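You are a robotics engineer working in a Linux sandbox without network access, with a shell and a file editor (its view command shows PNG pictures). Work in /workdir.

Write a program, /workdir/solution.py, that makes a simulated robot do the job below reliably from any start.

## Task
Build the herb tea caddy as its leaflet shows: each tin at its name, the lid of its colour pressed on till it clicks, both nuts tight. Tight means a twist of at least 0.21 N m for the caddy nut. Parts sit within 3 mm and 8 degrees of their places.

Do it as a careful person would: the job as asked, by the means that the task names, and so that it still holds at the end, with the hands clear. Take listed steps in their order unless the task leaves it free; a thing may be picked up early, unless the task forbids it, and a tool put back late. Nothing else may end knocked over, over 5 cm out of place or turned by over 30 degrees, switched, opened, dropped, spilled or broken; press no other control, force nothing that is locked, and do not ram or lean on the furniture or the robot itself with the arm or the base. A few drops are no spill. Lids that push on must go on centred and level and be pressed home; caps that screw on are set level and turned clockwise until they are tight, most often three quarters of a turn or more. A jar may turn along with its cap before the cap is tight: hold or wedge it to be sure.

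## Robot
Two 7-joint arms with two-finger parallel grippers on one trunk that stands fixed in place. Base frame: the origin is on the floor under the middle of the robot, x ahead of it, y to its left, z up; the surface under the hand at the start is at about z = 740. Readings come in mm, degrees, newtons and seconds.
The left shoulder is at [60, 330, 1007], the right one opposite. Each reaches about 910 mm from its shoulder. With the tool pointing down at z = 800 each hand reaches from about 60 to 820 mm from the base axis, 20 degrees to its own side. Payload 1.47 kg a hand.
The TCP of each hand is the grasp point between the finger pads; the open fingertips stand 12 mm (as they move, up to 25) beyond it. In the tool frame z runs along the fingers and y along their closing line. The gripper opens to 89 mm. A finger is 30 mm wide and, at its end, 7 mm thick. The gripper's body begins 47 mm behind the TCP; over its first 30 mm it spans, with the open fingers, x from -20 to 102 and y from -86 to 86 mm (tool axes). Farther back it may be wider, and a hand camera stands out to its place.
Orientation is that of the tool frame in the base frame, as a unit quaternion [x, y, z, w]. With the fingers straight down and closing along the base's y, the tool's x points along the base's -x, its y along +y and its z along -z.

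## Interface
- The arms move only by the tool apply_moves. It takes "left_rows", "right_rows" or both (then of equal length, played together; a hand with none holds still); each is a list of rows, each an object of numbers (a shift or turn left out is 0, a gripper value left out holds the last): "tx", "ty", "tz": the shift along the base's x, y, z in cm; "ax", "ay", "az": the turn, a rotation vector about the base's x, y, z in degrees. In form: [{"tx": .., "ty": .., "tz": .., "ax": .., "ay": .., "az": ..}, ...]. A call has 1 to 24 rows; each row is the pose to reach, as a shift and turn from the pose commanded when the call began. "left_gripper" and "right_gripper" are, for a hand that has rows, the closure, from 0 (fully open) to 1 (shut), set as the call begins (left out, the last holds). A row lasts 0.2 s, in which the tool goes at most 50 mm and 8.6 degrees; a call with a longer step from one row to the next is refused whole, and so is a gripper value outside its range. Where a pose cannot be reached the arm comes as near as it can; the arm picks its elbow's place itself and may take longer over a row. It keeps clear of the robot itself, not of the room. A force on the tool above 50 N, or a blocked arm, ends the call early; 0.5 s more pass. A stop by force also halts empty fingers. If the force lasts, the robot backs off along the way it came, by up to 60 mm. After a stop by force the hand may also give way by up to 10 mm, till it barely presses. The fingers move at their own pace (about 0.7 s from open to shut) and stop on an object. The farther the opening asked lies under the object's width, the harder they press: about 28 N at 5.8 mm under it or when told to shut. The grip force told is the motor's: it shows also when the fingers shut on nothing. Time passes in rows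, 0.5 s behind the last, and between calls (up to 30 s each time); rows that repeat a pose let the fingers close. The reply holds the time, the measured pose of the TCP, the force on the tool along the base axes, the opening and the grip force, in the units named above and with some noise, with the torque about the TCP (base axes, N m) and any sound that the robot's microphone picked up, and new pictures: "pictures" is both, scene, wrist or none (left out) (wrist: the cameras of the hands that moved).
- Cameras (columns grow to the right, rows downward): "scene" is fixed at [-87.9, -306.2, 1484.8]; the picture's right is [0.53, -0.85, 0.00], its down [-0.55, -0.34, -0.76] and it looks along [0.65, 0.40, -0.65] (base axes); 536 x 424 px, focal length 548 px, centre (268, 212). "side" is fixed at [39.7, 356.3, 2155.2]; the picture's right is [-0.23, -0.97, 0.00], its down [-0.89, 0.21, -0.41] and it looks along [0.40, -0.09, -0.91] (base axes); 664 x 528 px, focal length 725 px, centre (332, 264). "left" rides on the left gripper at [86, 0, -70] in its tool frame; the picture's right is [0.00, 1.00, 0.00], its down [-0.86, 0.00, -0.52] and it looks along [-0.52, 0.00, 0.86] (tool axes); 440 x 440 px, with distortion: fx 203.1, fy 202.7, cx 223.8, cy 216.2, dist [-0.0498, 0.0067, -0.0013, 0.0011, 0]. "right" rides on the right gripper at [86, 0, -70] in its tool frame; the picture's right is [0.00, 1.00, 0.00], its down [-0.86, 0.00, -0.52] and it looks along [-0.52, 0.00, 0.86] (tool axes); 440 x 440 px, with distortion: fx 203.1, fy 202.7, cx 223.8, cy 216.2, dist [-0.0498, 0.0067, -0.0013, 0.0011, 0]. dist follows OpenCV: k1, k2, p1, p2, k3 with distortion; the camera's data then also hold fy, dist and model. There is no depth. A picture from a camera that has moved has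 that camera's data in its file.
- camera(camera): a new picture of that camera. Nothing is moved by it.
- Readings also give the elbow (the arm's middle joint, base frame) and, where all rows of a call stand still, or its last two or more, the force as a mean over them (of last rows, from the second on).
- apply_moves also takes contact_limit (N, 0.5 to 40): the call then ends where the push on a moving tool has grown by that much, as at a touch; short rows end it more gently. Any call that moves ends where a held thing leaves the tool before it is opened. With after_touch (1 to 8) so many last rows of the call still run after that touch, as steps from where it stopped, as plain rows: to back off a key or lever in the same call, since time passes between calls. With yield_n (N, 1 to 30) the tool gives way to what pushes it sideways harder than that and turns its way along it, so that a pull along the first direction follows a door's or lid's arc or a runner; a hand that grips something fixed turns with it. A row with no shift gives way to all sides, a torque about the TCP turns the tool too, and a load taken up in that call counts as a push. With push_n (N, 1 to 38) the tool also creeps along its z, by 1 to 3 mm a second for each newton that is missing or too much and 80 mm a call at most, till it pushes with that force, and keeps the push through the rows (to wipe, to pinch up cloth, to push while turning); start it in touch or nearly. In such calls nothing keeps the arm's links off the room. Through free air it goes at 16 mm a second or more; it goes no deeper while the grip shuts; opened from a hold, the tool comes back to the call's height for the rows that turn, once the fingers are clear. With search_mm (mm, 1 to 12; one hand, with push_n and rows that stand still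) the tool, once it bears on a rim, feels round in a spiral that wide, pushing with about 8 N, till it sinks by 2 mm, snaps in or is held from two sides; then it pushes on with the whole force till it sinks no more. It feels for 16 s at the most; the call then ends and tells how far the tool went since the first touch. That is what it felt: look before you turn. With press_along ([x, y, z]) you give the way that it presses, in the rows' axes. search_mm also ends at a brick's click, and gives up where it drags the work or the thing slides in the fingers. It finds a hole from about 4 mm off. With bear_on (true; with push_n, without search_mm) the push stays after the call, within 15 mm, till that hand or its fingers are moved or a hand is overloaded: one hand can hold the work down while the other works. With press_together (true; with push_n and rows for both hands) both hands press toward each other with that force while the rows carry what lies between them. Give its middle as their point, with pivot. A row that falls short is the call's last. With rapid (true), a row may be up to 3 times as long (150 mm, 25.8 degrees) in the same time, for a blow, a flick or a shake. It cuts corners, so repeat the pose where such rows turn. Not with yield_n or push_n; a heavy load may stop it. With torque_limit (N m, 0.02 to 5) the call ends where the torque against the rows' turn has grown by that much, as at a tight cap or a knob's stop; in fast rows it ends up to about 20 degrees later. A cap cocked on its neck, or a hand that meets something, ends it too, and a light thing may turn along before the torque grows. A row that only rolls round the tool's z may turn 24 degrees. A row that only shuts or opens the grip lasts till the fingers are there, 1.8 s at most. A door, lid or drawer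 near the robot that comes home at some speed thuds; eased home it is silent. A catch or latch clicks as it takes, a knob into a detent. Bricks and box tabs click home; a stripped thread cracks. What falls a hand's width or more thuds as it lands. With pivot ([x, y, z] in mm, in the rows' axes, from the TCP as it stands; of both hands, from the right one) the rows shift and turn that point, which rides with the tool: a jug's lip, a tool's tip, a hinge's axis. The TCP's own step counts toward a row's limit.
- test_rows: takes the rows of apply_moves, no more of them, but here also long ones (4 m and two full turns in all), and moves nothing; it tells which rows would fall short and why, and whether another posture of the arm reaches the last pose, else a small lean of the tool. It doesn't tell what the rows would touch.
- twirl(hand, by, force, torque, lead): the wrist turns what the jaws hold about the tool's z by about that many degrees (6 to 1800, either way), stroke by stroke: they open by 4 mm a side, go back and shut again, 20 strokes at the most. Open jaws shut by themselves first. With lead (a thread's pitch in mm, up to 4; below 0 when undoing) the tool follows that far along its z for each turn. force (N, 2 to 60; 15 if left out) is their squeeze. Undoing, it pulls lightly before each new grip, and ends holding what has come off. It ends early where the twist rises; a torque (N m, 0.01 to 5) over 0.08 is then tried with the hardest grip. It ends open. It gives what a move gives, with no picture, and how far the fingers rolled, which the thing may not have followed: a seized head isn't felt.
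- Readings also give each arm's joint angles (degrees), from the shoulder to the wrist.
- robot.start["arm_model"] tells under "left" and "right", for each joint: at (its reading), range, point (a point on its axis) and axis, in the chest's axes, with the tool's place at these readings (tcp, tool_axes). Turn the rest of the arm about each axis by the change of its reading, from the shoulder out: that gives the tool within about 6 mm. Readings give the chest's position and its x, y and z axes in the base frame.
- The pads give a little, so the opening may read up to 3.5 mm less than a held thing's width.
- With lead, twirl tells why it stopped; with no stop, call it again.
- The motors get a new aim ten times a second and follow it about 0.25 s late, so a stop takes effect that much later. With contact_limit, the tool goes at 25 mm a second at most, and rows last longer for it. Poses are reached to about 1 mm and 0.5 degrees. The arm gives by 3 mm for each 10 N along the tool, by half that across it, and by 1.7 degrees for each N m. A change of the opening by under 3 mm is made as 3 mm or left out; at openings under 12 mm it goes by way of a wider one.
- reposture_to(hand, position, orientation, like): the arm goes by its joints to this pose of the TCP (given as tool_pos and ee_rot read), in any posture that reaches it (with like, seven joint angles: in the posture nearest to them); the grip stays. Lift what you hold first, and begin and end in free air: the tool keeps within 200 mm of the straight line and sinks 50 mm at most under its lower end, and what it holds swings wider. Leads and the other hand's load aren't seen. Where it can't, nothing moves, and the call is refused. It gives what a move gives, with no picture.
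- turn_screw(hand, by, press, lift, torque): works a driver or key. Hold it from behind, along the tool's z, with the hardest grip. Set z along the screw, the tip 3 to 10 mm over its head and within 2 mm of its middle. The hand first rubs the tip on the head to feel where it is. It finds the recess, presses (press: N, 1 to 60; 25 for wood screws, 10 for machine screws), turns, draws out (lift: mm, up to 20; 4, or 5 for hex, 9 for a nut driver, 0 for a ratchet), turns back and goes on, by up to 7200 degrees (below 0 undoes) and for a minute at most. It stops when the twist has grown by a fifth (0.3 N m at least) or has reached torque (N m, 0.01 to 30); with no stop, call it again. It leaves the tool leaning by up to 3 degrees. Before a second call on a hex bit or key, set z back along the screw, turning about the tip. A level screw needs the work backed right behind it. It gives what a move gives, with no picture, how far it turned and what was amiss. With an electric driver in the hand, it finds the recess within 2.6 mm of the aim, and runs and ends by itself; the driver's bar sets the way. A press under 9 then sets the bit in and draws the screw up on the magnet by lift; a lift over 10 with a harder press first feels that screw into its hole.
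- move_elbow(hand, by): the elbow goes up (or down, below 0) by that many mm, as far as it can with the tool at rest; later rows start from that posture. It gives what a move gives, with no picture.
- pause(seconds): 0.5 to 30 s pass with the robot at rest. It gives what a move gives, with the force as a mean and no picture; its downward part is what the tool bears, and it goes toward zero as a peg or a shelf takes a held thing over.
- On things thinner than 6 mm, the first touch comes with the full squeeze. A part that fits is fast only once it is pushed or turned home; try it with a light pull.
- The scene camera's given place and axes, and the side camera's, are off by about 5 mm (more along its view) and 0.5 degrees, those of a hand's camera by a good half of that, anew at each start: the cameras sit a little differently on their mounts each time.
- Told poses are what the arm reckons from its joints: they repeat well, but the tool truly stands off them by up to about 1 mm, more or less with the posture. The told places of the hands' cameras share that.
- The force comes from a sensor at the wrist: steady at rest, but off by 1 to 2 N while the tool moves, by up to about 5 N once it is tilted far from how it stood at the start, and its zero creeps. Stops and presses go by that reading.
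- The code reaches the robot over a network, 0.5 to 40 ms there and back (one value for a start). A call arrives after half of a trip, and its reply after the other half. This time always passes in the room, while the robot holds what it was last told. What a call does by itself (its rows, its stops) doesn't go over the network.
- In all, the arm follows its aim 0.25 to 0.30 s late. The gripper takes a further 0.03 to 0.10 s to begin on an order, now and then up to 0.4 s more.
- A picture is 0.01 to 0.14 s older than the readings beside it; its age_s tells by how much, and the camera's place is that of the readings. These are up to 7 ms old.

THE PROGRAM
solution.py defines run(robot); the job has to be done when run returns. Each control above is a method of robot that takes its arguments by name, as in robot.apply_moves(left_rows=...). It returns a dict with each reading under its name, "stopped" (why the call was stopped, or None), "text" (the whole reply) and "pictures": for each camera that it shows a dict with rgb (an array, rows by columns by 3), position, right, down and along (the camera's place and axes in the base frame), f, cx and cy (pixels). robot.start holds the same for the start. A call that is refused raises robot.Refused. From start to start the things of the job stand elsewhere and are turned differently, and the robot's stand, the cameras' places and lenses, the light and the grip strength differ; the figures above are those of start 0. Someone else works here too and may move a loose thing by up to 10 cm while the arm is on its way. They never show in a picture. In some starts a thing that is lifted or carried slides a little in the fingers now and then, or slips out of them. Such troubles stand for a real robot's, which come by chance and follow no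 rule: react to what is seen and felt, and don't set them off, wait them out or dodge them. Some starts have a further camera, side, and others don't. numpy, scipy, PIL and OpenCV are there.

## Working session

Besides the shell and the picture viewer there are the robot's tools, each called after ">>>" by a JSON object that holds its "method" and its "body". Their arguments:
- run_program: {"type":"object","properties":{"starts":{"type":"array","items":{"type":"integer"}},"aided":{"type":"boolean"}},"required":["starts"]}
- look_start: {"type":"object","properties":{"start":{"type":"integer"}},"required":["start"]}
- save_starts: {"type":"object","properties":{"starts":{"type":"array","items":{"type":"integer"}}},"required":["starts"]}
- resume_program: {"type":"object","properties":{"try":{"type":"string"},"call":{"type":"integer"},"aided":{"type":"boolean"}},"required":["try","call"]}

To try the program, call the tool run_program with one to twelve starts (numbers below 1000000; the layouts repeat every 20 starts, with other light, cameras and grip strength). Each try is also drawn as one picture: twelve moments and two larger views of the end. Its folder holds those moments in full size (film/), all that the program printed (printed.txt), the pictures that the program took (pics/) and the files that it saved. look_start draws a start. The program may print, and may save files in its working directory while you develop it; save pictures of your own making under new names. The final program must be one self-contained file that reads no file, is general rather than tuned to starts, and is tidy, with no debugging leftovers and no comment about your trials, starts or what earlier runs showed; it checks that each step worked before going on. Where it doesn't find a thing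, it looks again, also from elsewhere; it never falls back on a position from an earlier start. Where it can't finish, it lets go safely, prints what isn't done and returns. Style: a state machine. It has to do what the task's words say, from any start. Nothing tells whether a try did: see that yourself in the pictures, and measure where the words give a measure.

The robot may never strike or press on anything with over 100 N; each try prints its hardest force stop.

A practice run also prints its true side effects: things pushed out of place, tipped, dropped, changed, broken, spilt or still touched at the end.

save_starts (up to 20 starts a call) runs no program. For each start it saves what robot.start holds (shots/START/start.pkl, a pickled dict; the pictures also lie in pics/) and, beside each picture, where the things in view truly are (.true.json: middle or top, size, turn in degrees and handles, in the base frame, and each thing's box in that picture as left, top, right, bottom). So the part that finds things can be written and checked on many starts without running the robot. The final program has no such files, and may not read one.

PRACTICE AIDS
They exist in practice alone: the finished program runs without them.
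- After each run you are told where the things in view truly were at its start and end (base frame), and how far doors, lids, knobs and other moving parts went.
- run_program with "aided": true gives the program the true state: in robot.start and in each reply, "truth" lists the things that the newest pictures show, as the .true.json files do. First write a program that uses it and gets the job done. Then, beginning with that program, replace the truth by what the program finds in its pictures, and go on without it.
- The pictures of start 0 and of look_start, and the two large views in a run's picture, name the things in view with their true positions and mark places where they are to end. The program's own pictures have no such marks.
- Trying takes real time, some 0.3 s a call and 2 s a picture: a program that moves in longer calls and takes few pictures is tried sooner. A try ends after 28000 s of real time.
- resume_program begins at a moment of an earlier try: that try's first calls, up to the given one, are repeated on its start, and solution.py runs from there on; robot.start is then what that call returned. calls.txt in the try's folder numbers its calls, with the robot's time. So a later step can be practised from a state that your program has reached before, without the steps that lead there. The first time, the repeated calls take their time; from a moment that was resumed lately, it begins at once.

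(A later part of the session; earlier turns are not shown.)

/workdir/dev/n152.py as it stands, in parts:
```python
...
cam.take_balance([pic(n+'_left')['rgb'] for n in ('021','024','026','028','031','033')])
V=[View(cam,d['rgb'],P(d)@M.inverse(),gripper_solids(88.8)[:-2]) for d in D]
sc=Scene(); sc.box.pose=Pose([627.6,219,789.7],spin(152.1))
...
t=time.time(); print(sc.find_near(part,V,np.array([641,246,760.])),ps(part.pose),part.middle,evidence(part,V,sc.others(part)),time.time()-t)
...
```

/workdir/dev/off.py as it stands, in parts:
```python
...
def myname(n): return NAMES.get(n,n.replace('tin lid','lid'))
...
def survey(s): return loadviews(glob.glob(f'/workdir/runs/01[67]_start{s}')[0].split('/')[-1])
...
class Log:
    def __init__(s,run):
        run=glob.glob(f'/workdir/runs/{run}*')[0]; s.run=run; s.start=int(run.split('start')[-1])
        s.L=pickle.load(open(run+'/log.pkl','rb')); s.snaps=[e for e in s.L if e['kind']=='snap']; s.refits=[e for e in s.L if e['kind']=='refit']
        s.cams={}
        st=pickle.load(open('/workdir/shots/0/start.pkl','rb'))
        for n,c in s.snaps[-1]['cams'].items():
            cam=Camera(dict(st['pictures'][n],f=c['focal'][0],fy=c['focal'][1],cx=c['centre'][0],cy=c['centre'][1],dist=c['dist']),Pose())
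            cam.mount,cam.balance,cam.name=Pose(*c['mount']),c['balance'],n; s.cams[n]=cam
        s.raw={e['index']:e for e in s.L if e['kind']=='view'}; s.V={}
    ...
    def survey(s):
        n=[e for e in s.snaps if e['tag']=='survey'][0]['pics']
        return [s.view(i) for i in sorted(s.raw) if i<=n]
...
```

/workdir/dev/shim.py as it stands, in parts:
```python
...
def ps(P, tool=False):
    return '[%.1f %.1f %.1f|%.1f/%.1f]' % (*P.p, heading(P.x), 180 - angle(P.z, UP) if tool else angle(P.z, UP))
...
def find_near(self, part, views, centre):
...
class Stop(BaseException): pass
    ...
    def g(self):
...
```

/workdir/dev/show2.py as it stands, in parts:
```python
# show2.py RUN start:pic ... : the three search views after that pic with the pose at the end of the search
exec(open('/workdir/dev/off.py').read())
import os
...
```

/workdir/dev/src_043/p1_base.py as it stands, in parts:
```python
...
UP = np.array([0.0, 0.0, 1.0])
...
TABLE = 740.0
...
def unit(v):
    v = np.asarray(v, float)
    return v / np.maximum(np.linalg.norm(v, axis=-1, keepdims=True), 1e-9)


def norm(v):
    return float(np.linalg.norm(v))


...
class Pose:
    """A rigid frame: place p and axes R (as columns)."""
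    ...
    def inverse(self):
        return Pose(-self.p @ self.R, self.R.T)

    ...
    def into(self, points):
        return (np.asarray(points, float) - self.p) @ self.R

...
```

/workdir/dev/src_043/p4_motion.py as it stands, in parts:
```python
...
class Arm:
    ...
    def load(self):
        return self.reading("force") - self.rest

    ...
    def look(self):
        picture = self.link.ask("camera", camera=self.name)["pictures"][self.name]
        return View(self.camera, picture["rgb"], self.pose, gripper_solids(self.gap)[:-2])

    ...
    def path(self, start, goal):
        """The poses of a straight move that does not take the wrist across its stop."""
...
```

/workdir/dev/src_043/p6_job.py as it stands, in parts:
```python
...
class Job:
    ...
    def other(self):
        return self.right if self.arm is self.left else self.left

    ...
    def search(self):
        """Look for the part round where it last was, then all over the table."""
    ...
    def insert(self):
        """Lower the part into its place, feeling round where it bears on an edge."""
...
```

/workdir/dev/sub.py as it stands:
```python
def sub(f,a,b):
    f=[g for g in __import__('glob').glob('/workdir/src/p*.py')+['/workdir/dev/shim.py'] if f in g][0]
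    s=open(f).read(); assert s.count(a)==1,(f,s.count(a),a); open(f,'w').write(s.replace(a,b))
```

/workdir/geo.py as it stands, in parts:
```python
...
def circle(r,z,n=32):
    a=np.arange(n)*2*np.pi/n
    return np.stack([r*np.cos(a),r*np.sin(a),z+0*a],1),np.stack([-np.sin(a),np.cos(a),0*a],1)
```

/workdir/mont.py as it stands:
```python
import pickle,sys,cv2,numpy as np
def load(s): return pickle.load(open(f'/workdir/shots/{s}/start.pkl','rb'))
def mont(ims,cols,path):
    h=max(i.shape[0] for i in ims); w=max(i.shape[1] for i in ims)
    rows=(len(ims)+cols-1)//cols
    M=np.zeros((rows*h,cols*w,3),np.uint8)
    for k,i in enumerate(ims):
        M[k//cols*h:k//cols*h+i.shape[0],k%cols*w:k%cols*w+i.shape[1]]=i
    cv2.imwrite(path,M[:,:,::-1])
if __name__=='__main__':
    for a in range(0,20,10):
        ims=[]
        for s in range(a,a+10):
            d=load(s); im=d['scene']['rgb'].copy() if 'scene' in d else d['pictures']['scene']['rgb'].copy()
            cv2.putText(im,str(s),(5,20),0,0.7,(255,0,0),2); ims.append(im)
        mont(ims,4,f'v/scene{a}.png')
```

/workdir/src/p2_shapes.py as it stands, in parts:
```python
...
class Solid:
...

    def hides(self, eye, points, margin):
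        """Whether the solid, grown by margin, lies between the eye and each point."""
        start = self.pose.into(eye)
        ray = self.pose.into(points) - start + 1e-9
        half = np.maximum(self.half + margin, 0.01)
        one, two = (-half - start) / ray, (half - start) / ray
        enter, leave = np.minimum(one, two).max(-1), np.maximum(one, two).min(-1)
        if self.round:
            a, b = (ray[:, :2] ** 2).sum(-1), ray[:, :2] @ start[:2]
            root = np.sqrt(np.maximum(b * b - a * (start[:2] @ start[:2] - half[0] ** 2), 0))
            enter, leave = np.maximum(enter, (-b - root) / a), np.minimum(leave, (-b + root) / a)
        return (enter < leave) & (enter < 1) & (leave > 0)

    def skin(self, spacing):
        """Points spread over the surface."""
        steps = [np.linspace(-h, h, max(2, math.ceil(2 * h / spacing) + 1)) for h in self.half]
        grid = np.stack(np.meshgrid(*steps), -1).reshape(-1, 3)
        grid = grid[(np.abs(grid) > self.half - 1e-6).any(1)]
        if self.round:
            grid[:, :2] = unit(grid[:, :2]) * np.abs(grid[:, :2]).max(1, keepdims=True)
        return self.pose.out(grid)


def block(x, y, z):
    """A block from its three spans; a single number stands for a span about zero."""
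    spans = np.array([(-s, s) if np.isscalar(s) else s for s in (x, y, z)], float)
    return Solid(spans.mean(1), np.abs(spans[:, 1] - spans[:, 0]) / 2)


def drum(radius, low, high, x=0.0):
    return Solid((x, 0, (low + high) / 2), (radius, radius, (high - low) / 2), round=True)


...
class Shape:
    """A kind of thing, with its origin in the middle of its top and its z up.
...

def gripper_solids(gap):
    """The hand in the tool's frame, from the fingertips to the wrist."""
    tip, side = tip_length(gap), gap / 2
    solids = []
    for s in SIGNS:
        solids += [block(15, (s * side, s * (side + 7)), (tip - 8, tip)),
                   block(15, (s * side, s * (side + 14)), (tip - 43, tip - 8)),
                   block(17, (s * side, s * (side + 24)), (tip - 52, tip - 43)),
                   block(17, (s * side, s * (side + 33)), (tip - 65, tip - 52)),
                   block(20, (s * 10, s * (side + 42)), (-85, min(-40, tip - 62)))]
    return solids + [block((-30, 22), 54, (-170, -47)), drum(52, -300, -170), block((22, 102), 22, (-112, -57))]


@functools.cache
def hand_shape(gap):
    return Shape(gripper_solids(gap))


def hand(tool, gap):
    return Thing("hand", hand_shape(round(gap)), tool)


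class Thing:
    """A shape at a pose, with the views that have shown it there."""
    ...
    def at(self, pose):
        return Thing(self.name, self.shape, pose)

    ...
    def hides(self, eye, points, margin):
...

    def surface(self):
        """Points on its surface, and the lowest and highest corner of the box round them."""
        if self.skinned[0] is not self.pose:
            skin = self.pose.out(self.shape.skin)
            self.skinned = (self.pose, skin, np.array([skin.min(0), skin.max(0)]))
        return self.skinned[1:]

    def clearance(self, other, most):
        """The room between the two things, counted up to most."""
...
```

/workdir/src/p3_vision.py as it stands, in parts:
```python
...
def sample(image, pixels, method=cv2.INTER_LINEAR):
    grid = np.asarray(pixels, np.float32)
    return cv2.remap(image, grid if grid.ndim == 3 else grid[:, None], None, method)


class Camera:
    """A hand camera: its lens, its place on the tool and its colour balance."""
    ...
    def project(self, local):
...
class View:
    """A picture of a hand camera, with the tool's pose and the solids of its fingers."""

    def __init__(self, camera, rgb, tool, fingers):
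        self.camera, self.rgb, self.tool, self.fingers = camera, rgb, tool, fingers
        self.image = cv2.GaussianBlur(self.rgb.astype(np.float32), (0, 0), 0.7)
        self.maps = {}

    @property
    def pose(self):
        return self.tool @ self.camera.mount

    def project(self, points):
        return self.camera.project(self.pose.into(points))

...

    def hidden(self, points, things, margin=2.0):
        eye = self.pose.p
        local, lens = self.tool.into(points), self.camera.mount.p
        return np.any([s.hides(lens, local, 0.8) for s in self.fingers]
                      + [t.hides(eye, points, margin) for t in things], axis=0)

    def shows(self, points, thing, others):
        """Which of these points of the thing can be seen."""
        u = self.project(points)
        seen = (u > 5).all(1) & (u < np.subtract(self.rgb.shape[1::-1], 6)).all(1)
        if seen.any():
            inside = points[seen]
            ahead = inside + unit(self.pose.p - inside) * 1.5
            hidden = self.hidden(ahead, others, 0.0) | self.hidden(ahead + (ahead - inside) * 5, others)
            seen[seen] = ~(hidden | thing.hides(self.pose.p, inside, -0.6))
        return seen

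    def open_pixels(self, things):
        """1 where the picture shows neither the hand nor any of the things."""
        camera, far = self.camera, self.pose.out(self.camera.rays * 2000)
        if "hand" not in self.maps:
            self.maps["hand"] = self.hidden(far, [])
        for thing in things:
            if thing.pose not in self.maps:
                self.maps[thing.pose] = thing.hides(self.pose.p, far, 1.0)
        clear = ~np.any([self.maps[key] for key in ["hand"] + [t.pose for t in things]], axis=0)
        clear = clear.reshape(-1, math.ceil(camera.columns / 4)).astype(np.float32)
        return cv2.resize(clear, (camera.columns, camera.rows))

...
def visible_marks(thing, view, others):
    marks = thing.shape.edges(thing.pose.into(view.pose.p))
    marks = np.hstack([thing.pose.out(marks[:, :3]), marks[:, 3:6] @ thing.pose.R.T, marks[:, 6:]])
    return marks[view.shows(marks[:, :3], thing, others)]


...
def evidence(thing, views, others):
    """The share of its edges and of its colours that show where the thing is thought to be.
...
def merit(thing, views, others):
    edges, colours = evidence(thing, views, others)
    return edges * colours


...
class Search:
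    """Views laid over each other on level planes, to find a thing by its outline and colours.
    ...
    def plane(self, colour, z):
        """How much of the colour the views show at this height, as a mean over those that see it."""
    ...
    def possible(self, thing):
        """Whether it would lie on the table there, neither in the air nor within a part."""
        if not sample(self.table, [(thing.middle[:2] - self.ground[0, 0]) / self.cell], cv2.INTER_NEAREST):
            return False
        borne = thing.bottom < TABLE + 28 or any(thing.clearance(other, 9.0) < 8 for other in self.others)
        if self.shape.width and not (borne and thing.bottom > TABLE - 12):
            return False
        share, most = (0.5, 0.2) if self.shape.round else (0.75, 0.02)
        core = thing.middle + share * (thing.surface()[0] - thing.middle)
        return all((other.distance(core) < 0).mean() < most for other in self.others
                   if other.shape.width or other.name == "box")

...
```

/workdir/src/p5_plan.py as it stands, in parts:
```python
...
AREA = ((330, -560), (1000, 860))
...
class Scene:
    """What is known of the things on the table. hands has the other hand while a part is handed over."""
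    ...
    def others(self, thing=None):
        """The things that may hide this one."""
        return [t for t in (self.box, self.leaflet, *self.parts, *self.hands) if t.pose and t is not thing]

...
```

View /tmp/a.png

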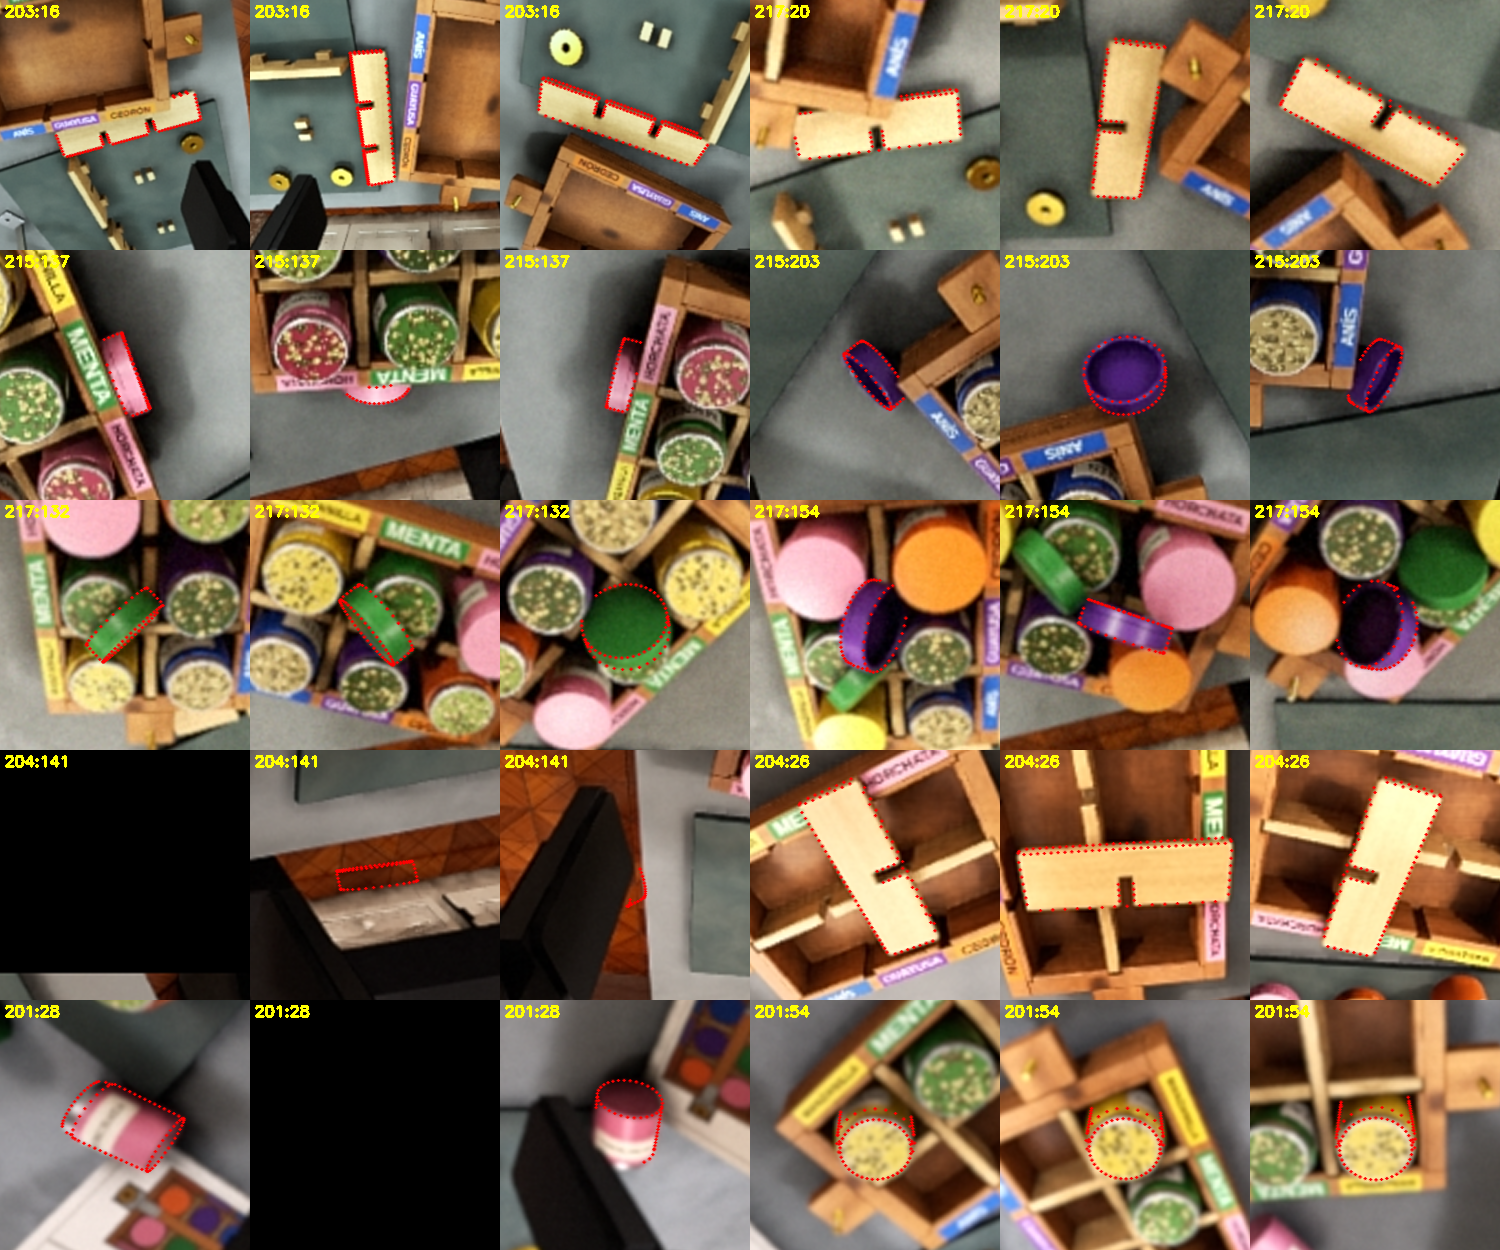

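```bash
cd /workdir && export OMP_NUM_THREADS=1 OPENBLAS_NUM_THREADS=1 && cat > dev/mk3.py <<'E'
# collect the first search after each drop or slip into one light file
exec(open('/workdir/dev/off.py').read())
import os
out=pickle.load(open('/workdir/dev/near.pkl','rb')) if os.path.exists('/workdir/dev/near.pkl') else {}
for run in sorted(glob.glob(f'/workdir/runs/{sys.argv[1]}*')):
    if not os.path.exists(run+'/log.pkl'): continue
    L=Log(run.split('/')[-1]); last=None
    for k,e in enumerate(L.L):
        if e['kind']=='snap' and e['tag'] in ('carry','lift','aim'): last=None
        if e['kind']!='near' or last==e['name']: continue
        last=e['name']; s=L.L[k+1]; after=[q for q in L.L[k+1:] if q['kind']=='snap' and q['tag']=='search'][0]
        truth=[q for i in e['views'] for q in L.raw[i]['truth'] or [] if myname(q['name'])==e['name'].replace('first ','').replace('second ','')]
        truth=[q for q in truth if not any(n.split()[1:]==e['name'].split()[1:] and 'cross' in n and norm(p-R[:,2]*18.25-q['centre'])<5 for n,p,R in s['things'])]
        out[f"{L.start}:{e['views'][0]-1}"]=dict(e,things=s['things'],cams=L.snaps[-1]['cams'],raw=[L.raw[i] for i in e['views']],truth=min(truth,key=lambda q:norm(q['centre']-e['centre'])) if truth else None,
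             after=[(p,R) for n,p,R in after['things'] if n==e['name']])
pickle.dump(out,open('/workdir/dev/near.pkl','wb')); print(len(out))
E
python dev/mk3.py 044; cat > dev/s3.py <<'E'
exec(open('/workdir/dev/off.py').read())
import os,re
D=pickle.load(open('/workdir/dev/near.pkl','rb')); ST=pickle.load(open('/workdir/shots/0/start.pkl','rb'))
def case(key):
    e=D[key]; cams={}
    for n,c in e['cams'].items():
        cam=Camera(dict(ST['pictures'][n],f=c['focal'][0],fy=c['focal'][1],cx=c['centre'][0],cy=c['centre'][1],dist=c['dist']),Pose()); cam.mount,cam.balance=Pose(*c['mount']),c['balance']; cams[n]=cam
    V=[View(cams[r['arm']],cv2.imdecode(r['rgb'],1),Pose(*r['tool']),gripper_solids(r['gap'])[:-2]) for r in e['raw']]
    sc=Scene(); mats=list(sc.mats); named={t.name:t for t in (sc.box,sc.leaflet,*sc.parts)}
    for n,p,R in e['things']: (mats.pop(0) if n=='mat' else named[n]).pose=Pose(p,R)
    for n in e['seats']: named[n].seat=sc.box.pose.inverse()@named[n].pose
    part=named[e['name']]; part.disturbed=True; part.troubles=1
    return e,sc,part,V
def where(e):
    box=[Pose(p,R) for n,p,R in e['things'] if n=='box'][0]
    c=np.array(e['truth']['centre'],float) if e['truth'] else e['after'][0][0] if e['after'] else None
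    return None if c is None else box.into(c)
def on_box(e):
    q=where(e); return q is not None and abs(q[0])<140 and abs(q[1])<80 and q[2]>-40
if __name__=='__main__' and len(sys.argv)>2:
    keys=[k for k,e in D.items() if re.search(sys.argv[2],k+' '+e['name']+(' ON' if on_box(e) else ' OFF')) and not (where(e) is not None and where(e)[2]<-100)]
    if sys.argv[1]!='-': keys=keys[int(sys.argv[1])::2]
    for k in keys:
        e,sc,part,V=case(k); t=time.time(); ok=sc.find_near(part,V,e['centre']); t=time.time()-t; q=e['truth']; o=sc.others(part)
        ref=part.at(Pose(*e['after'][0])) if e['after'] else None
        c,tilt=(np.array(q['centre'],float),q['tilt']) if q else (ref.middle,ref.tilt) if ref else (0*UP,0)
        good=ok and norm(part.middle-c)<5 and abs(part.tilt-tilt)<12
        print('%-8s %-20s %s t%-3d ref %s | %s %s %.0fs'%(k,e['name'],sc.box.pose.into(c).round(),tilt,'%.2f'%merit(ref,V,o) if ref else '-','ok  ' if good else 'BAD ' if ok else 'NONE',
              'd%.0f t%.0f e%.2f c%.2f'%(norm(part.middle-c),part.tilt,*evidence(part,V,o)) if ok else '',t),flush=True)
E
python -m cProfile -s tottime dev/s3.py - '200:63' | head -30
```

```text
82
200:63   green tin            [-4. 25.  9.] t49  ref 0.52 | ok   d1 t49 e0.71 c0.70 43s
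         22752175 function calls (22737497 primitive calls) in 43.715 seconds

   Ordered by: internal time

   ncalls  tottime  percall  cumtime  percall filename:lineno(function)
  2543229   10.219    0.000   10.219    0.000 {method 'reduce' of 'numpy.ufunc' objects}
   623817    9.317    0.000   19.450    0.000 p2_shapes.py:21(hides)
   437169    3.741    0.000   22.124    0.000 p2_shapes.py:254(hides)
  1626663    3.731    0.000    3.981    0.000 p1_base.py:82(into)
    25961    1.844    0.000    1.844    0.000 {remap}
    55351    1.506    0.000    2.215    0.000 p3_vision.py:49(project)
   485960    1.445    0.000    4.378    0.000 p1_base.py:20(unit)
   551240    1.418    0.000    3.421    0.000 _linalg.py:2623(norm)
     7386    0.965    0.000    5.726    0.001 p3_vision.py:116(edges)
      560    0.523    0.001    0.523    0.001 {filter2D}
    29544    0.491    0.000    2.357    0.000 p3_vision.py:126(<genexpr>)
      410    0.470    0.001   26.176    0.064 p3_vision.py:164(fit)
  2767620    0.428    0.000    0.428    0.000 {built-in method numpy.asarray}
    22419    0.383    0.000   28.676    0.001 p3_vision.py:87(hidden)
    30123    0.341    0.000    1.178    0.000 p2_shapes.py:54(line)
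   108401    0.329    0.000    0.471    0.000 p1_base.py:73(__matmul__)
    11208    0.266    0.000   31.187    0.003 p3_vision.py:93(shows)
    65481    0.235    0.000    0.274    0.000 shape_base.py:380(stack)
    35170    0.223    0.000    0.223    0.000 {Rodrigues}
   629478    0.219    0.000    3.616    0.000 {method 'max' of 'numpy.ndarray' objects}
   631654    0.214    0.000    4.477    0.000 {method 'min' of 'numpy.ndarray' objects}
   165365    0.213    0.000    0.698    0.000 fromnumeric.py:89(_wrapreduction_any_all)
     7500    0.206    0.000    1.847    0.000 p2_shapes.py:95(edges)
   166053    0.188    0.000    0.188    0.000 p3_vision.py:51(<genexpr>)
```

```bash
cd /workdir && export OMP_NUM_THREADS=1 OPENBLAS_NUM_THREADS=1 && grep -n "hides\|\.fingers\|\.hidden(" src/*.py dev/*.py | grep -v "^dev/src" | cut -c1-150 && cat > /tmp/e.py <<'E'
import sys; sys.path.insert(0,'dev')
from sub import sub
s=open('/workdir/src/p2_shapes.py').read()
a=s.index('    def hides(self, eye, points, margin):\n        """Whether the solid'); b=s.index('    def skin(self, spacing)')
s=s[:a]+s[b:]
a=s.index('    def hides(self, eye, points, margin):\n'); b=s.index('    def surface(self)')
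s=s[:a]+s[b:]
s+='''

@functools.lru_cache(256)
def stacked(placed):
    """The centres, axes, half sizes and roundness of all solids of these (shape, pose), as arrays."""
    solids = [(pose @ solid.pose, solid) for shape, pose in placed for solid in shape.solids]
    return [np.array(column) for column in zip(*((pose.p, pose.R, s.half, s.round) for pose, s in solids))]


def hidden_by(things, eye, points, margin):
    """Which points are hidden from the eye by the things, if these are grown by margin."""
    hidden = np.zeros(len(points), bool)
    if not things:
        return hidden
    centres, axes, halves, drums = stacked(tuple((thing.shape, thing.pose) for thing in things))
    rays, starts, halves = points - eye, eye - centres, np.maximum(halves + margin, 0.01)
    k, n = np.nonzero((starts @ unit(rays).T) ** 2 > (starts ** 2 - halves ** 2).sum(1, keepdims=True))
    start, half = np.einsum("kj,kji->ik", starts, axes)[:, k], halves.T[:, k]
    ray = np.einsum("kj,kji->ik", rays[n], axes[k], order="C") + 1e-9
    one, two = (-half - start) / ray, (half - start) / ray
    enter, leave = np.minimum(one, two).max(0), np.maximum(one, two).min(0)
    a, b, c = ((u[0] * v[0] + u[1] * v[1]) for u, v in ((ray, ray), (ray, start), (start, start)))
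    root = np.where(drums[k], np.sqrt(np.maximum(b * b - a * (c - half[0] ** 2), 0)), math.inf)
    enter, leave = np.maximum(enter, (-b - root) / a), np.minimum(leave, (-b + root) / a)
    hidden[n[(enter < leave) & (enter < 1) & (leave > 0)]] = True
    return hidden
'''
open('/workdir/src/p2_shapes.py','w').write(s)
sub('p2','''def gripper_solids(gap):
    """The hand in the tool's frame, from the fingertips to the wrist."""
''','''@functools.cache
def hand_shape(gap, whole):
    """The hand in the tool's frame. It is whole with the wrist and the camera."""
''')
sub('p2','''    return solids + [block((-30, 22), 54, (-170, -47)), drum(52, -300, -170), block((22, 102), 22, (-112, -57))]


@functools.cache
def hand_shape(gap):
    return Shape(gripper_solids(gap))


def hand(tool, gap):
    return Thing("hand", hand_shape(round(gap)), tool)
''','''    solids.append(block((-30, 22), 54, (-170, -47)))
    return Shape(solids + [drum(52, -300, -170), block((22, 102), 22, (-112, -57))] * whole)


def hand(tool, gap, whole=True):
    return Thing("hand", hand_shape(round(gap), whole), tool)
''')
sub('p3','''    """A picture of a hand camera, with the tool's pose and the solids of its fingers."""

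    def __init__(self, camera, rgb, tool, fingers):
        self.camera, self.rgb, self.tool, self.fingers = camera, rgb, tool, fingers
''','''    """A picture of a hand camera, with the tool's pose and opening."""

    def __init__(self, camera, rgb, tool, gap):
        self.camera, self.rgb, self.tool, self.fingers = camera, rgb, tool, hand(tool, gap, whole=False)
''')
sub('p3','''    def hidden(self, points, things, margin=2.0):
        eye = self.pose.p
        local, lens = self.tool.into(points), self.camera.mount.p
        return np.any([s.hides(lens, local, 0.8) for s in self.fingers]
                      + [t.hides(eye, points, margin) for t in things], axis=0)

''','')
sub('p3','''            inside = points[seen]
            ahead = inside + unit(self.pose.p - inside) * 1.5
            hidden = self.hidden(ahead, others, 0.0) | self.hidden(ahead + (ahead - inside) * 5, others)
            seen[seen] = ~(hidden | thing.hides(self.pose.p, inside, -0.6))
''','''            eye, inside = self.pose.p, points[seen]
            screens = (([thing], 0, -0.6), ([self.fingers], 1.5, 0.8), (others, 1.5, 0.0), (others, 9, 2.0))
            seen[seen] = ~np.any([hidden_by(things, eye, inside + unit(eye - inside) * ahead, margin)
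                                  for things, ahead, margin in screens], axis=0)
''')
sub('p3','''        if "hand" not in self.maps:
            self.maps["hand"] = self.hidden(far, [])
        for thing in things:
            if thing.pose not in self.maps:
                self.maps[thing.pose] = thing.hides(self.pose.p, far, 1.0)
        clear = ~np.any([self.maps[key] for key in ["hand"] + [t.pose for t in things]], axis=0)
''','''        for thing in (self.fingers, *things):
            if thing.pose not in self.maps:
                self.maps[thing.pose] = hidden_by([thing], self.pose.p, far, 1.0)
        clear = ~np.any([self.maps[thing.pose] for thing in (self.fingers, *things)], axis=0)
''')
sub('p4','gripper_solids(self.gap)[:-2])','self.gap)')
E
python /tmp/e.py; sed -i "s/gripper_solids(e\[\"gap\"\])\[:-2\]/e['gap']/" dev/off.py; sed -i "s/gripper_solids(r\['gap'\])\[:-2\]/r['gap']/" dev/s3.py; sed -i "s/gripper_solids(88.8)\[:-2\]/88.8/" dev/n152.py; python -m cProfile -s tottime dev/s3.py - '200:63' | head -22
```

```text
src/p2_shapes.py:21:    def hides(self, eye, points, margin):
src/p2_shapes.py:254:    def hides(self, eye, points, margin):
src/p2_shapes.py:260:            hidden[near] = np.any([s.hides(eye, local, margin) for s in self.shape.solids], axis=0)
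src/p3_vision.py:64:        self.camera, self.rgb, self.tool, self.fingers = camera, rgb, tool, fingers
src/p3_vision.py:90:        return np.any([s.hides(lens, local, 0.8) for s in self.fingers]
src/p3_vision.py:91:                      + [t.hides(eye, points, margin) for t in things], axis=0)
src/p3_vision.py:100:            hidden = self.hidden(ahead, others, 0.0) | self.hidden(ahead + (ahead - inside) * 5, others)
src/p3_vision.py:101:            seen[seen] = ~(hidden | thing.hides(self.pose.p, inside, -0.6))
src/p3_vision.py:108:            self.maps["hand"] = self.hidden(far, [])
src/p3_vision.py:111:                self.maps[thing.pose] = thing.hides(self.pose.p, far, 1.0)
200:63   green tin            [-4. 25.  9.] t49  ref 0.52 | ok   d1 t49 e0.71 c0.70 15s
         9772802 function calls (9758129 primitive calls) in 15.612 seconds

   Ordered by: internal time

   ncalls  tottime  percall  cumtime  percall filename:lineno(function)
    44892    2.400    0.000    4.094    0.000 p2_shapes.py:281(hidden_by)
   371010    1.890    0.000    1.890    0.000 {method 'reduce' of 'numpy.ufunc' objects}
    25961    1.374    0.000    1.374    0.000 {remap}
    55351    1.282    0.000    1.861    0.000 p3_vision.py:49(project)
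     7386    0.789    0.000    4.645    0.001 p3_vision.py:108(edges)
   192588    0.454    0.000    1.154    0.000 _linalg.py:2623(norm)
      560    0.447    0.001    0.447    0.001 {filter2D}
    29544    0.444    0.000    1.839    0.000 p3_vision.py:118(<genexpr>)
      410    0.363    0.001   10.324    0.025 p3_vision.py:156(fit)
    11208    0.349    0.000    5.511    0.000 p3_vision.py:87(shows)
   127307    0.341    0.000    1.018    0.000 p1_base.py:20(unit)
    89784    0.330    0.000    0.330    0.000 {built-in method numpy._core._multiarray_umath.c_einsum}
   179568    0.292    0.000    0.292    0.000 p2_shapes.py:293(<genexpr>)
    30123    0.282    0.000    0.971    0.000 p2_shapes.py:41(line)
    44892    0.237    0.000    0.237    0.000 {method 'nonzero' of 'numpy.ndarray' objects}
    70920    0.235    0.000    0.246    0.000 p1_base.py:82(into)
```

```bash
cd /workdir && export OMP_NUM_THREADS=1 OPENBLAS_NUM_THREADS=1 && cat > /tmp/e.py <<'E'
import sys; sys.path.insert(0,'dev')
from sub import sub
sub('p3','''        share, most = (0.5, 0.2) if self.shape.round else (0.75, 0.02)
''','''        walls = [other for other in self.others if other.name == "box" or other.shape.slots]
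        if self.fallen and self.shape.round and any(thing.clearance(wall, 0.0) < -4.6 for wall in walls):
            return False
        share, most = (0.5, 0.2) if self.shape.round else (0.75, 0.02)
''')
E
python /tmp/e.py; (python dev/s3.py 0 . > /tmp/s0.txt 2>&1 & python dev/s3.py 1 . > /tmp/s1.txt 2>&1; wait); cat /tmp/s0.txt /tmp/s1.txt | sort -k2,3 | awk '{$1=$1};1' > /tmp/r1.txt; grep -c '| ok' /tmp/r1.txt; grep -v '| ok' /tmp/r1.txt; grep '| ok' /tmp/r1.txt | sed -e 's/\[.*|//' | cut -c1-70 | paste - - 
```

```text
49
203:27 long divider [ 52. -109. -40.] t73 ref 0.72 | BAD d1 t106 e0.79 c0.91 2s
201:71 orange tin [ 58. -32. 10.] t55 ref 0.42 | BAD d272 t1 e0.48 c0.78 25s
203:98 orange tin [ 61. -23. 10.] t57 ref 0.54 | BAD d258 t128 e0.65 c1.00 5s
207:98 orange tin [ 52. -37. 12.] t50 ref 0.53 | BAD d247 t44 e0.59 c0.76 30s
215:83 orange tin [ 63. -33. 10.] t51 ref 0.50 | BAD d272 t35 e0.50 c0.71 36s
217:90 orange tin [ 44. -34. 9.] t46 ref 0.57 | BAD d228 t75 e0.40 c0.89 32s
201:28 pink tin [-149. 252. -26.] t88 ref 0.64 | BAD d27 t104 e0.59 c0.78 15s
201:86 purple tin [-101. 204. -27.] t90 ref 0.39 | BAD d19 t132 e0.53 c0.91 37s
207:34 second cross divider [-30. 2. 1.] t18 ref 0.74 | BAD d19 t7 e0.60 c0.64 15s
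201:54 yellow tin [-60. 28. -8.] t0 ref 0.27 | BAD d39 t74 e0.51 c0.67 13s
215:222 blue lid [-61. -28. 22.] t0 ref 0.70 | BAD d10 t155 e0.61 c0.74 13s
201:109 blue tin [-57. -28. -8.] t0 ref 0.23 | NONE 11s
216:124 blue tin [-67. -23. 14.] t62 ref 0.54 | BAD d25 t179 e0.54 c0.58 15s
217:114 blue tin [-97. -11. 23.] t90 ref 0.55 | BAD d7 t91 e0.65 c0.54 23s
217:132 green lid [-13. 17. 19.] t63 ref 0.55 | BAD d13 t58 e0.57 c0.38 11s
201:164 handle [ 9. 144. -37.] t95 ref 0.54 | BAD d223 t72 e0.38 c0.86 17s
203:176 handle [ -26. -111. -24.] t85 ref 0.49 | BAD d6 t92 e0.62 c0.83 20s
204:203 handle [ 4. 97. -11.] t143 ref 0.70 | NONE 17s
216:186 handle [ 3. 164. -37.] t95 ref 0.54 | NONE 19s
217:177 handle [ -47. -163. -35.] t81 ref 0.47 | BAD d15 t105 e0.56 c0.81 36s
200:182 handle [-16. 178. -29.] t97 ref 0.55 | BAD d317 t95 e0.44 c0.71 16s
203:149 purple lid [ 4. 150. -43.] t180 ref 0.69 | BAD d3 t4 e0.81 c0.90 1s
215:203 purple lid [-106. -93. -27.] t127 ref 0.73 | BAD d1 t56 e0.80 c0.94 5s
217:154 purple lid [32. 5. 33.] t118 ref 0.48 | BAD d1 t62 e0.81 c0.60 15s
207:112 purple tin [ -4. -31. 9.] t46 ref 0.53 | BAD d33 t38 e0.53 c0.62 33s
215:110 purple tin [ -90. -277. -27.] t90 ref 0.50 | BAD d18 t127 e0.82 c0.78 4s
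216:106 purple tin [-173. -132. -18.] t90 ref 0.43 | BAD d1 t111 e0.54 c0.85 25s
200:144 yellow lid [ -63. -155. -43.] t180 ref 0.79 | BAD d1 t5 e0.88 c0.92 1s
204:127 yellow lid [-72. 15. 20.] t58 ref 0.89 | BAD d3 t26 e0.63 c0.81 12s
200:20 first cross divider  ok d1 t91 e0.81 c0.85 6s	204:26 first cross divider  ok d0 t89 e0.81 c0.69 14s
215:20 first cross divider  ok d1 t93 e0.82 c0.81 7s	216:38 first cross divider  ok d0 t88 e0.79 c0.82 8s
217:20 first cross divider  ok d1 t98 e0.88 c0.86 2s	217:27 first cross divider  ok d1 t98 e0.87 c0.91 2s
200:63 green tin  ok d1 t49 e0.71 c0.70 13s	203:74 green tin  ok d0 t1 e0.73 c0.77 9s
204:61 green tin  ok d2 t86 e0.76 c0.87 3s	207:66 green tin  ok d1 t46 e0.68 c0.79 12s
215:60 green tin  ok d1 t129 e0.79 c0.61 12s	216:77 green tin  ok d2 t89 e0.73 c0.63 14s
217:55 green tin  ok d1 t128 e0.78 c0.71 16s	203:16 long divider  ok d1 t75 e0.86 c0.88 2s
204:16 long divider  ok d1 t13 e0.95 c0.80 8s	207:16 long divider  ok d4 t16 e0.82 c0.87 17s
216:16 long divider  ok d0 t90 e0.79 c0.83 10s	216:29 long divider  ok d1 t0 e0.95 c0.92 1s
204:82 orange tin  ok d1 t0 e0.90 c0.65 28s	204:87 orange tin  ok d0 t88 e0.61 c0.78 31s
203:60 pink tin  ok d2 t50 e0.76 c0.78 18s	207:48 pink tin  ok d1 t88 e0.78 c0.88 4s
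215:42 pink tin  ok d1 t132 e0.85 c0.61 17s	217:42 pink tin  ok d1 t0 e0.86 c0.73 17s
200:91 purple tin  ok d2 t43 e0.67 c0.75 14s	215:98 purple tin  ok d1 t2 e0.55 c0.75 23s
200:37 second cross divider  ok d1 t100 e0.93 c0.91 7s	203:42 second cross divider  ok d0 t93 e0.85 c0.86 6s
216:59 second cross divider  ok d1 t1 e0.91 c0.74 5s	207:84 yellow tin  ok d1 t50 e0.69 c0.81 17s
217:72 yellow tin  ok d2 t97 e0.72 c0.77 27s	203:162 blue lid  ok d4 t29 e0.63 c0.84 12s
216:165 blue lid  ok d1 t11 e0.90 c0.85 10s	200:125 green lid  ok d2 t128 e0.69 c0.64 14s
204:117 green lid  ok d1 t2 e0.93 c0.89 1s	215:169 green lid  ok d0 t1 e0.88 c0.82 9s
215:231 handle  ok d1 t101 e0.70 c0.83 20s	200:158 orange lid  ok d0 t12 e0.92 c0.92 1s
201:138 orange lid  ok d0 t40 e0.82 c0.95 12s	203:140 orange lid  ok d0 t1 e0.89 c0.86 1s
204:141 orange lid  ok d0 t131 e0.67 c0.95 2s	207:153 orange lid  ok d0 t20 e0.93 c0.97 1s
215:188 orange lid  ok d0 t3 e0.85 c0.76 1s	203:126 pink lid  ok d1 t1 e0.87 c1.00 1s
215:137 pink lid  ok d1 t90 e0.92 c0.96 4s	200:168 purple lid  ok d2 t36 e0.78 c0.75 22s
204:171 purple lid  ok d2 t30 e0.68 c0.86 21s	207:163 purple lid  ok d0 t9 e0.90 c0.79 28s
207:139 yellow lid  ok d1 t30 e0.95 c0.93 11s	
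```

```bash
cd /workdir && export OMP_NUM_THREADS=1 OPENBLAS_NUM_THREADS=1 && cat > dev/v3.py <<'E'
# v3.py KEY... : whole search views with the found pose (red) and the reference pose (green)
import sys; keys=sys.argv[1:]; sys.argv=sys.argv[:1]
exec(open('/workdir/dev/s3.py').read())
ims=[]
for k in keys:
    e,sc,part,V=case(k); ok=sc.find_near(part,V,e['centre']); ref=part.at(Pose(*e['after'][0])) if e['after'] else None
    print(k,ok,ps(part.pose),ok and evidence(part,V,sc.others(part)),ref and evidence(ref,V,sc.others(part)))
    for v in V:
        im=v.rgb.copy()
        for t,c in ((ref,(0,255,0)),(part if ok else None,(255,0,255))):
            if t:
                for u in v.project(visible_marks(t,v,sc.others(part))[:,:3]): cv2.circle(im,(int(u[0]*16),int(u[1]*16)),10,c,-1,cv2.LINE_AA,4)
        cv2.putText(im,k,(4,16),0,0.55,(255,255,0),2); ims.append(im[:360])
mont(ims,3,'/tmp/a.png')
E
python dev/v3.py 203:98 207:98 216:186 200:182
```

```text
203:98 True [353.0 516.1 781.6|-81/128] (np.float64(0.6503239602906091), np.float32(1.0)) (np.float64(0.6728160536737732), np.float32(0.80903095))
207:98 True [402.8 54.1 820.5|-81/44] (np.float64(0.5853192425120138), np.float32(0.75820714)) (np.float64(0.7210260683619937), np.float32(0.7327967))
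216:186 False None False (np.float64(0.7189660426909363), np.float32(0.7568769))
200:182 True [336.8 101.1 780.3|-87/95] (np.float64(0.437117133975693), np.float32(0.70696837)) (np.float64(0.7046234213176013), np.float32(0.7809376))
```

View /tmp/a.png

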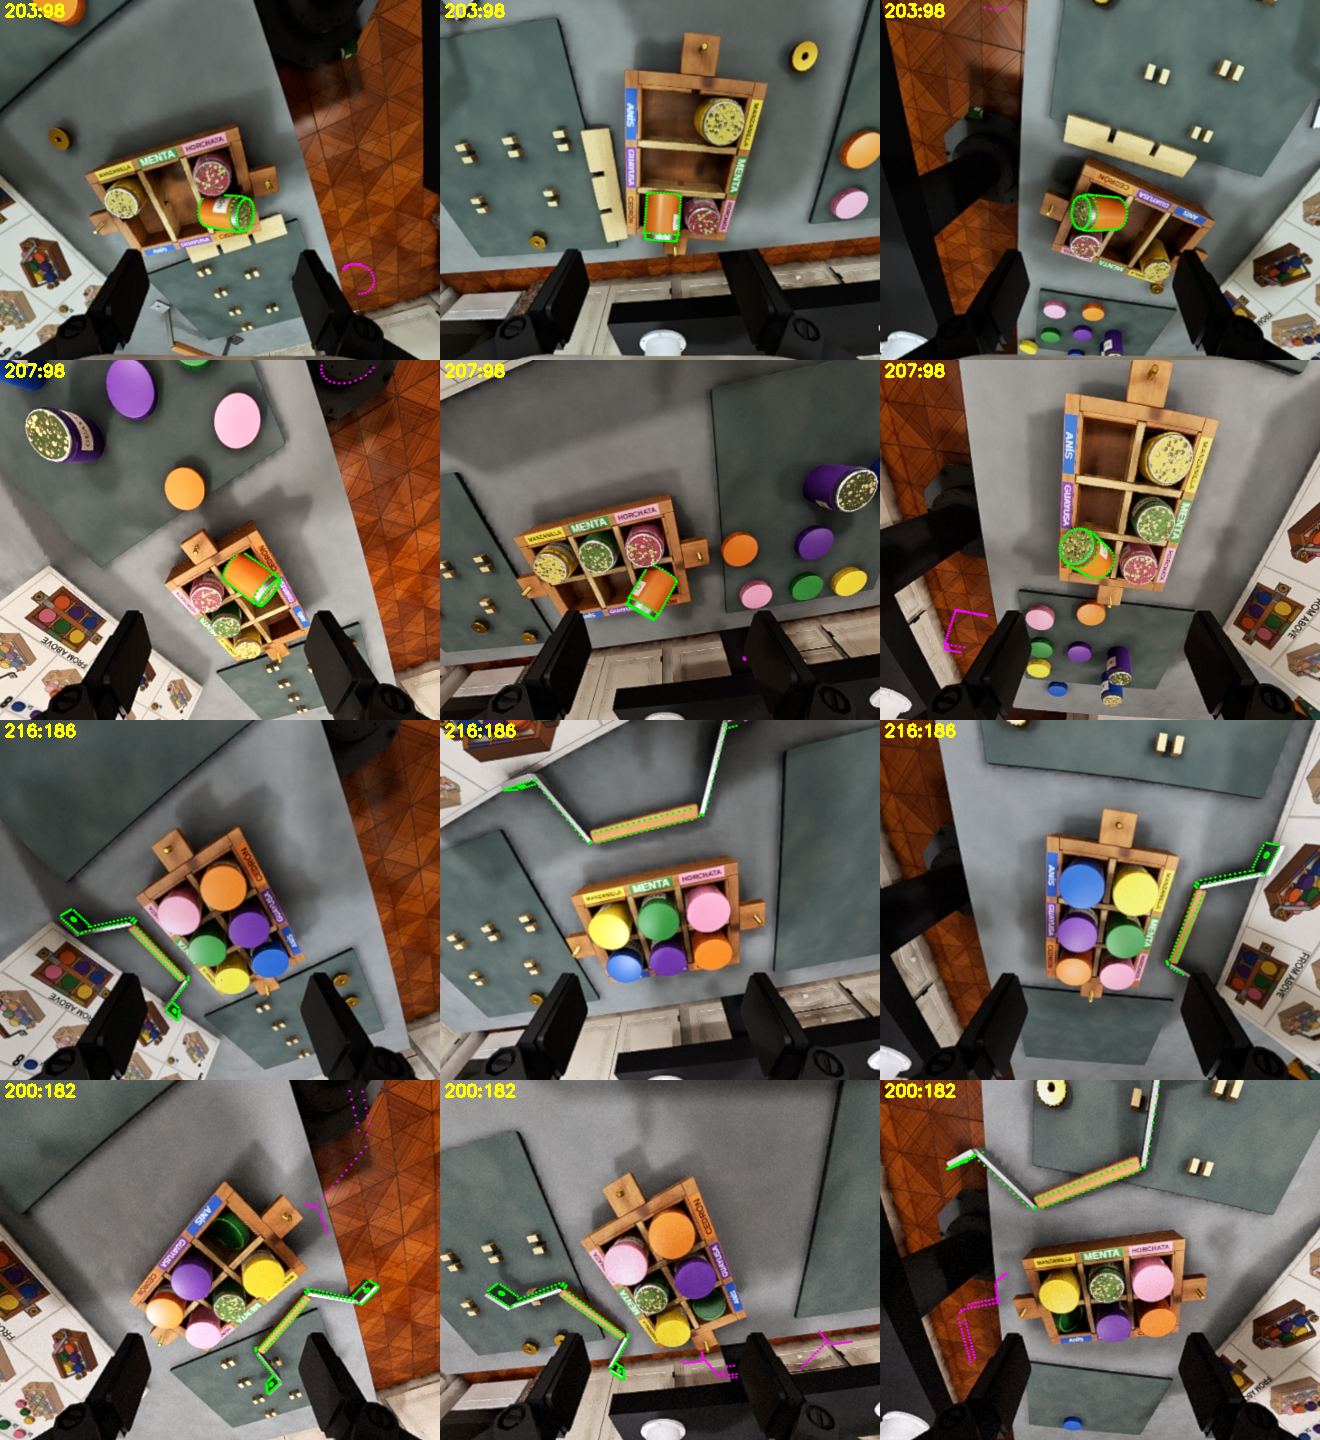

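```bash
cd /workdir && export OMP_NUM_THREADS=1 OPENBLAS_NUM_THREADS=1 && cat > /tmp/t.py <<'E'
exec(open('/workdir/dev/off.py').read())
ims=[]
for run in sorted(glob.glob('runs/04[034]*/log.pkl')):
    L=Log(run.split('/')[1]); V=L.survey()[:11]; sc=Scene()
    s=Search(sc.parts[3],V,[],((250,-600),(1100,900)),True); g=s.plane('ground',TABLE)
    rgb=sum(sample(v.image,v.project(np.dstack([s.ground,np.full(g.shape,TABLE)]).astype(np.float32)))*c[...,None] for v in V for c in [sample(v.open_pixels([]),v.project(np.dstack([s.ground,np.full(g.shape,TABLE)]).astype(np.float32)))])/(1e-3+sum(sample(v.open_pixels([]),v.project(np.dstack([s.ground,np.full(g.shape,TABLE)]).astype(np.float32))) for v in V))[...,None]
    im=np.uint8(rgb.clip(0,255)); s=Search(sc.parts[3],V,[],AREA,True); t=cv2.erode(s.table,np.ones((13,13)))
    c=cv2.findContours(t,cv2.RETR_EXTERNAL,cv2.CHAIN_APPROX_SIMPLE)[0][0]+[27,13]; cv2.polylines(im,[c.astype(np.int32)],True,(0,255,255),2)
    im=cv2.resize(im,None,fx=.6,fy=.6,interpolation=cv2.INTER_AREA); cv2.putText(im,str(L.start),(2,14),0,0.5,(255,255,0),2); ims.append(im)
mont(ims,8,'/tmp/a.png')
E
python /tmp/t.py
```

```text
(no output)
```

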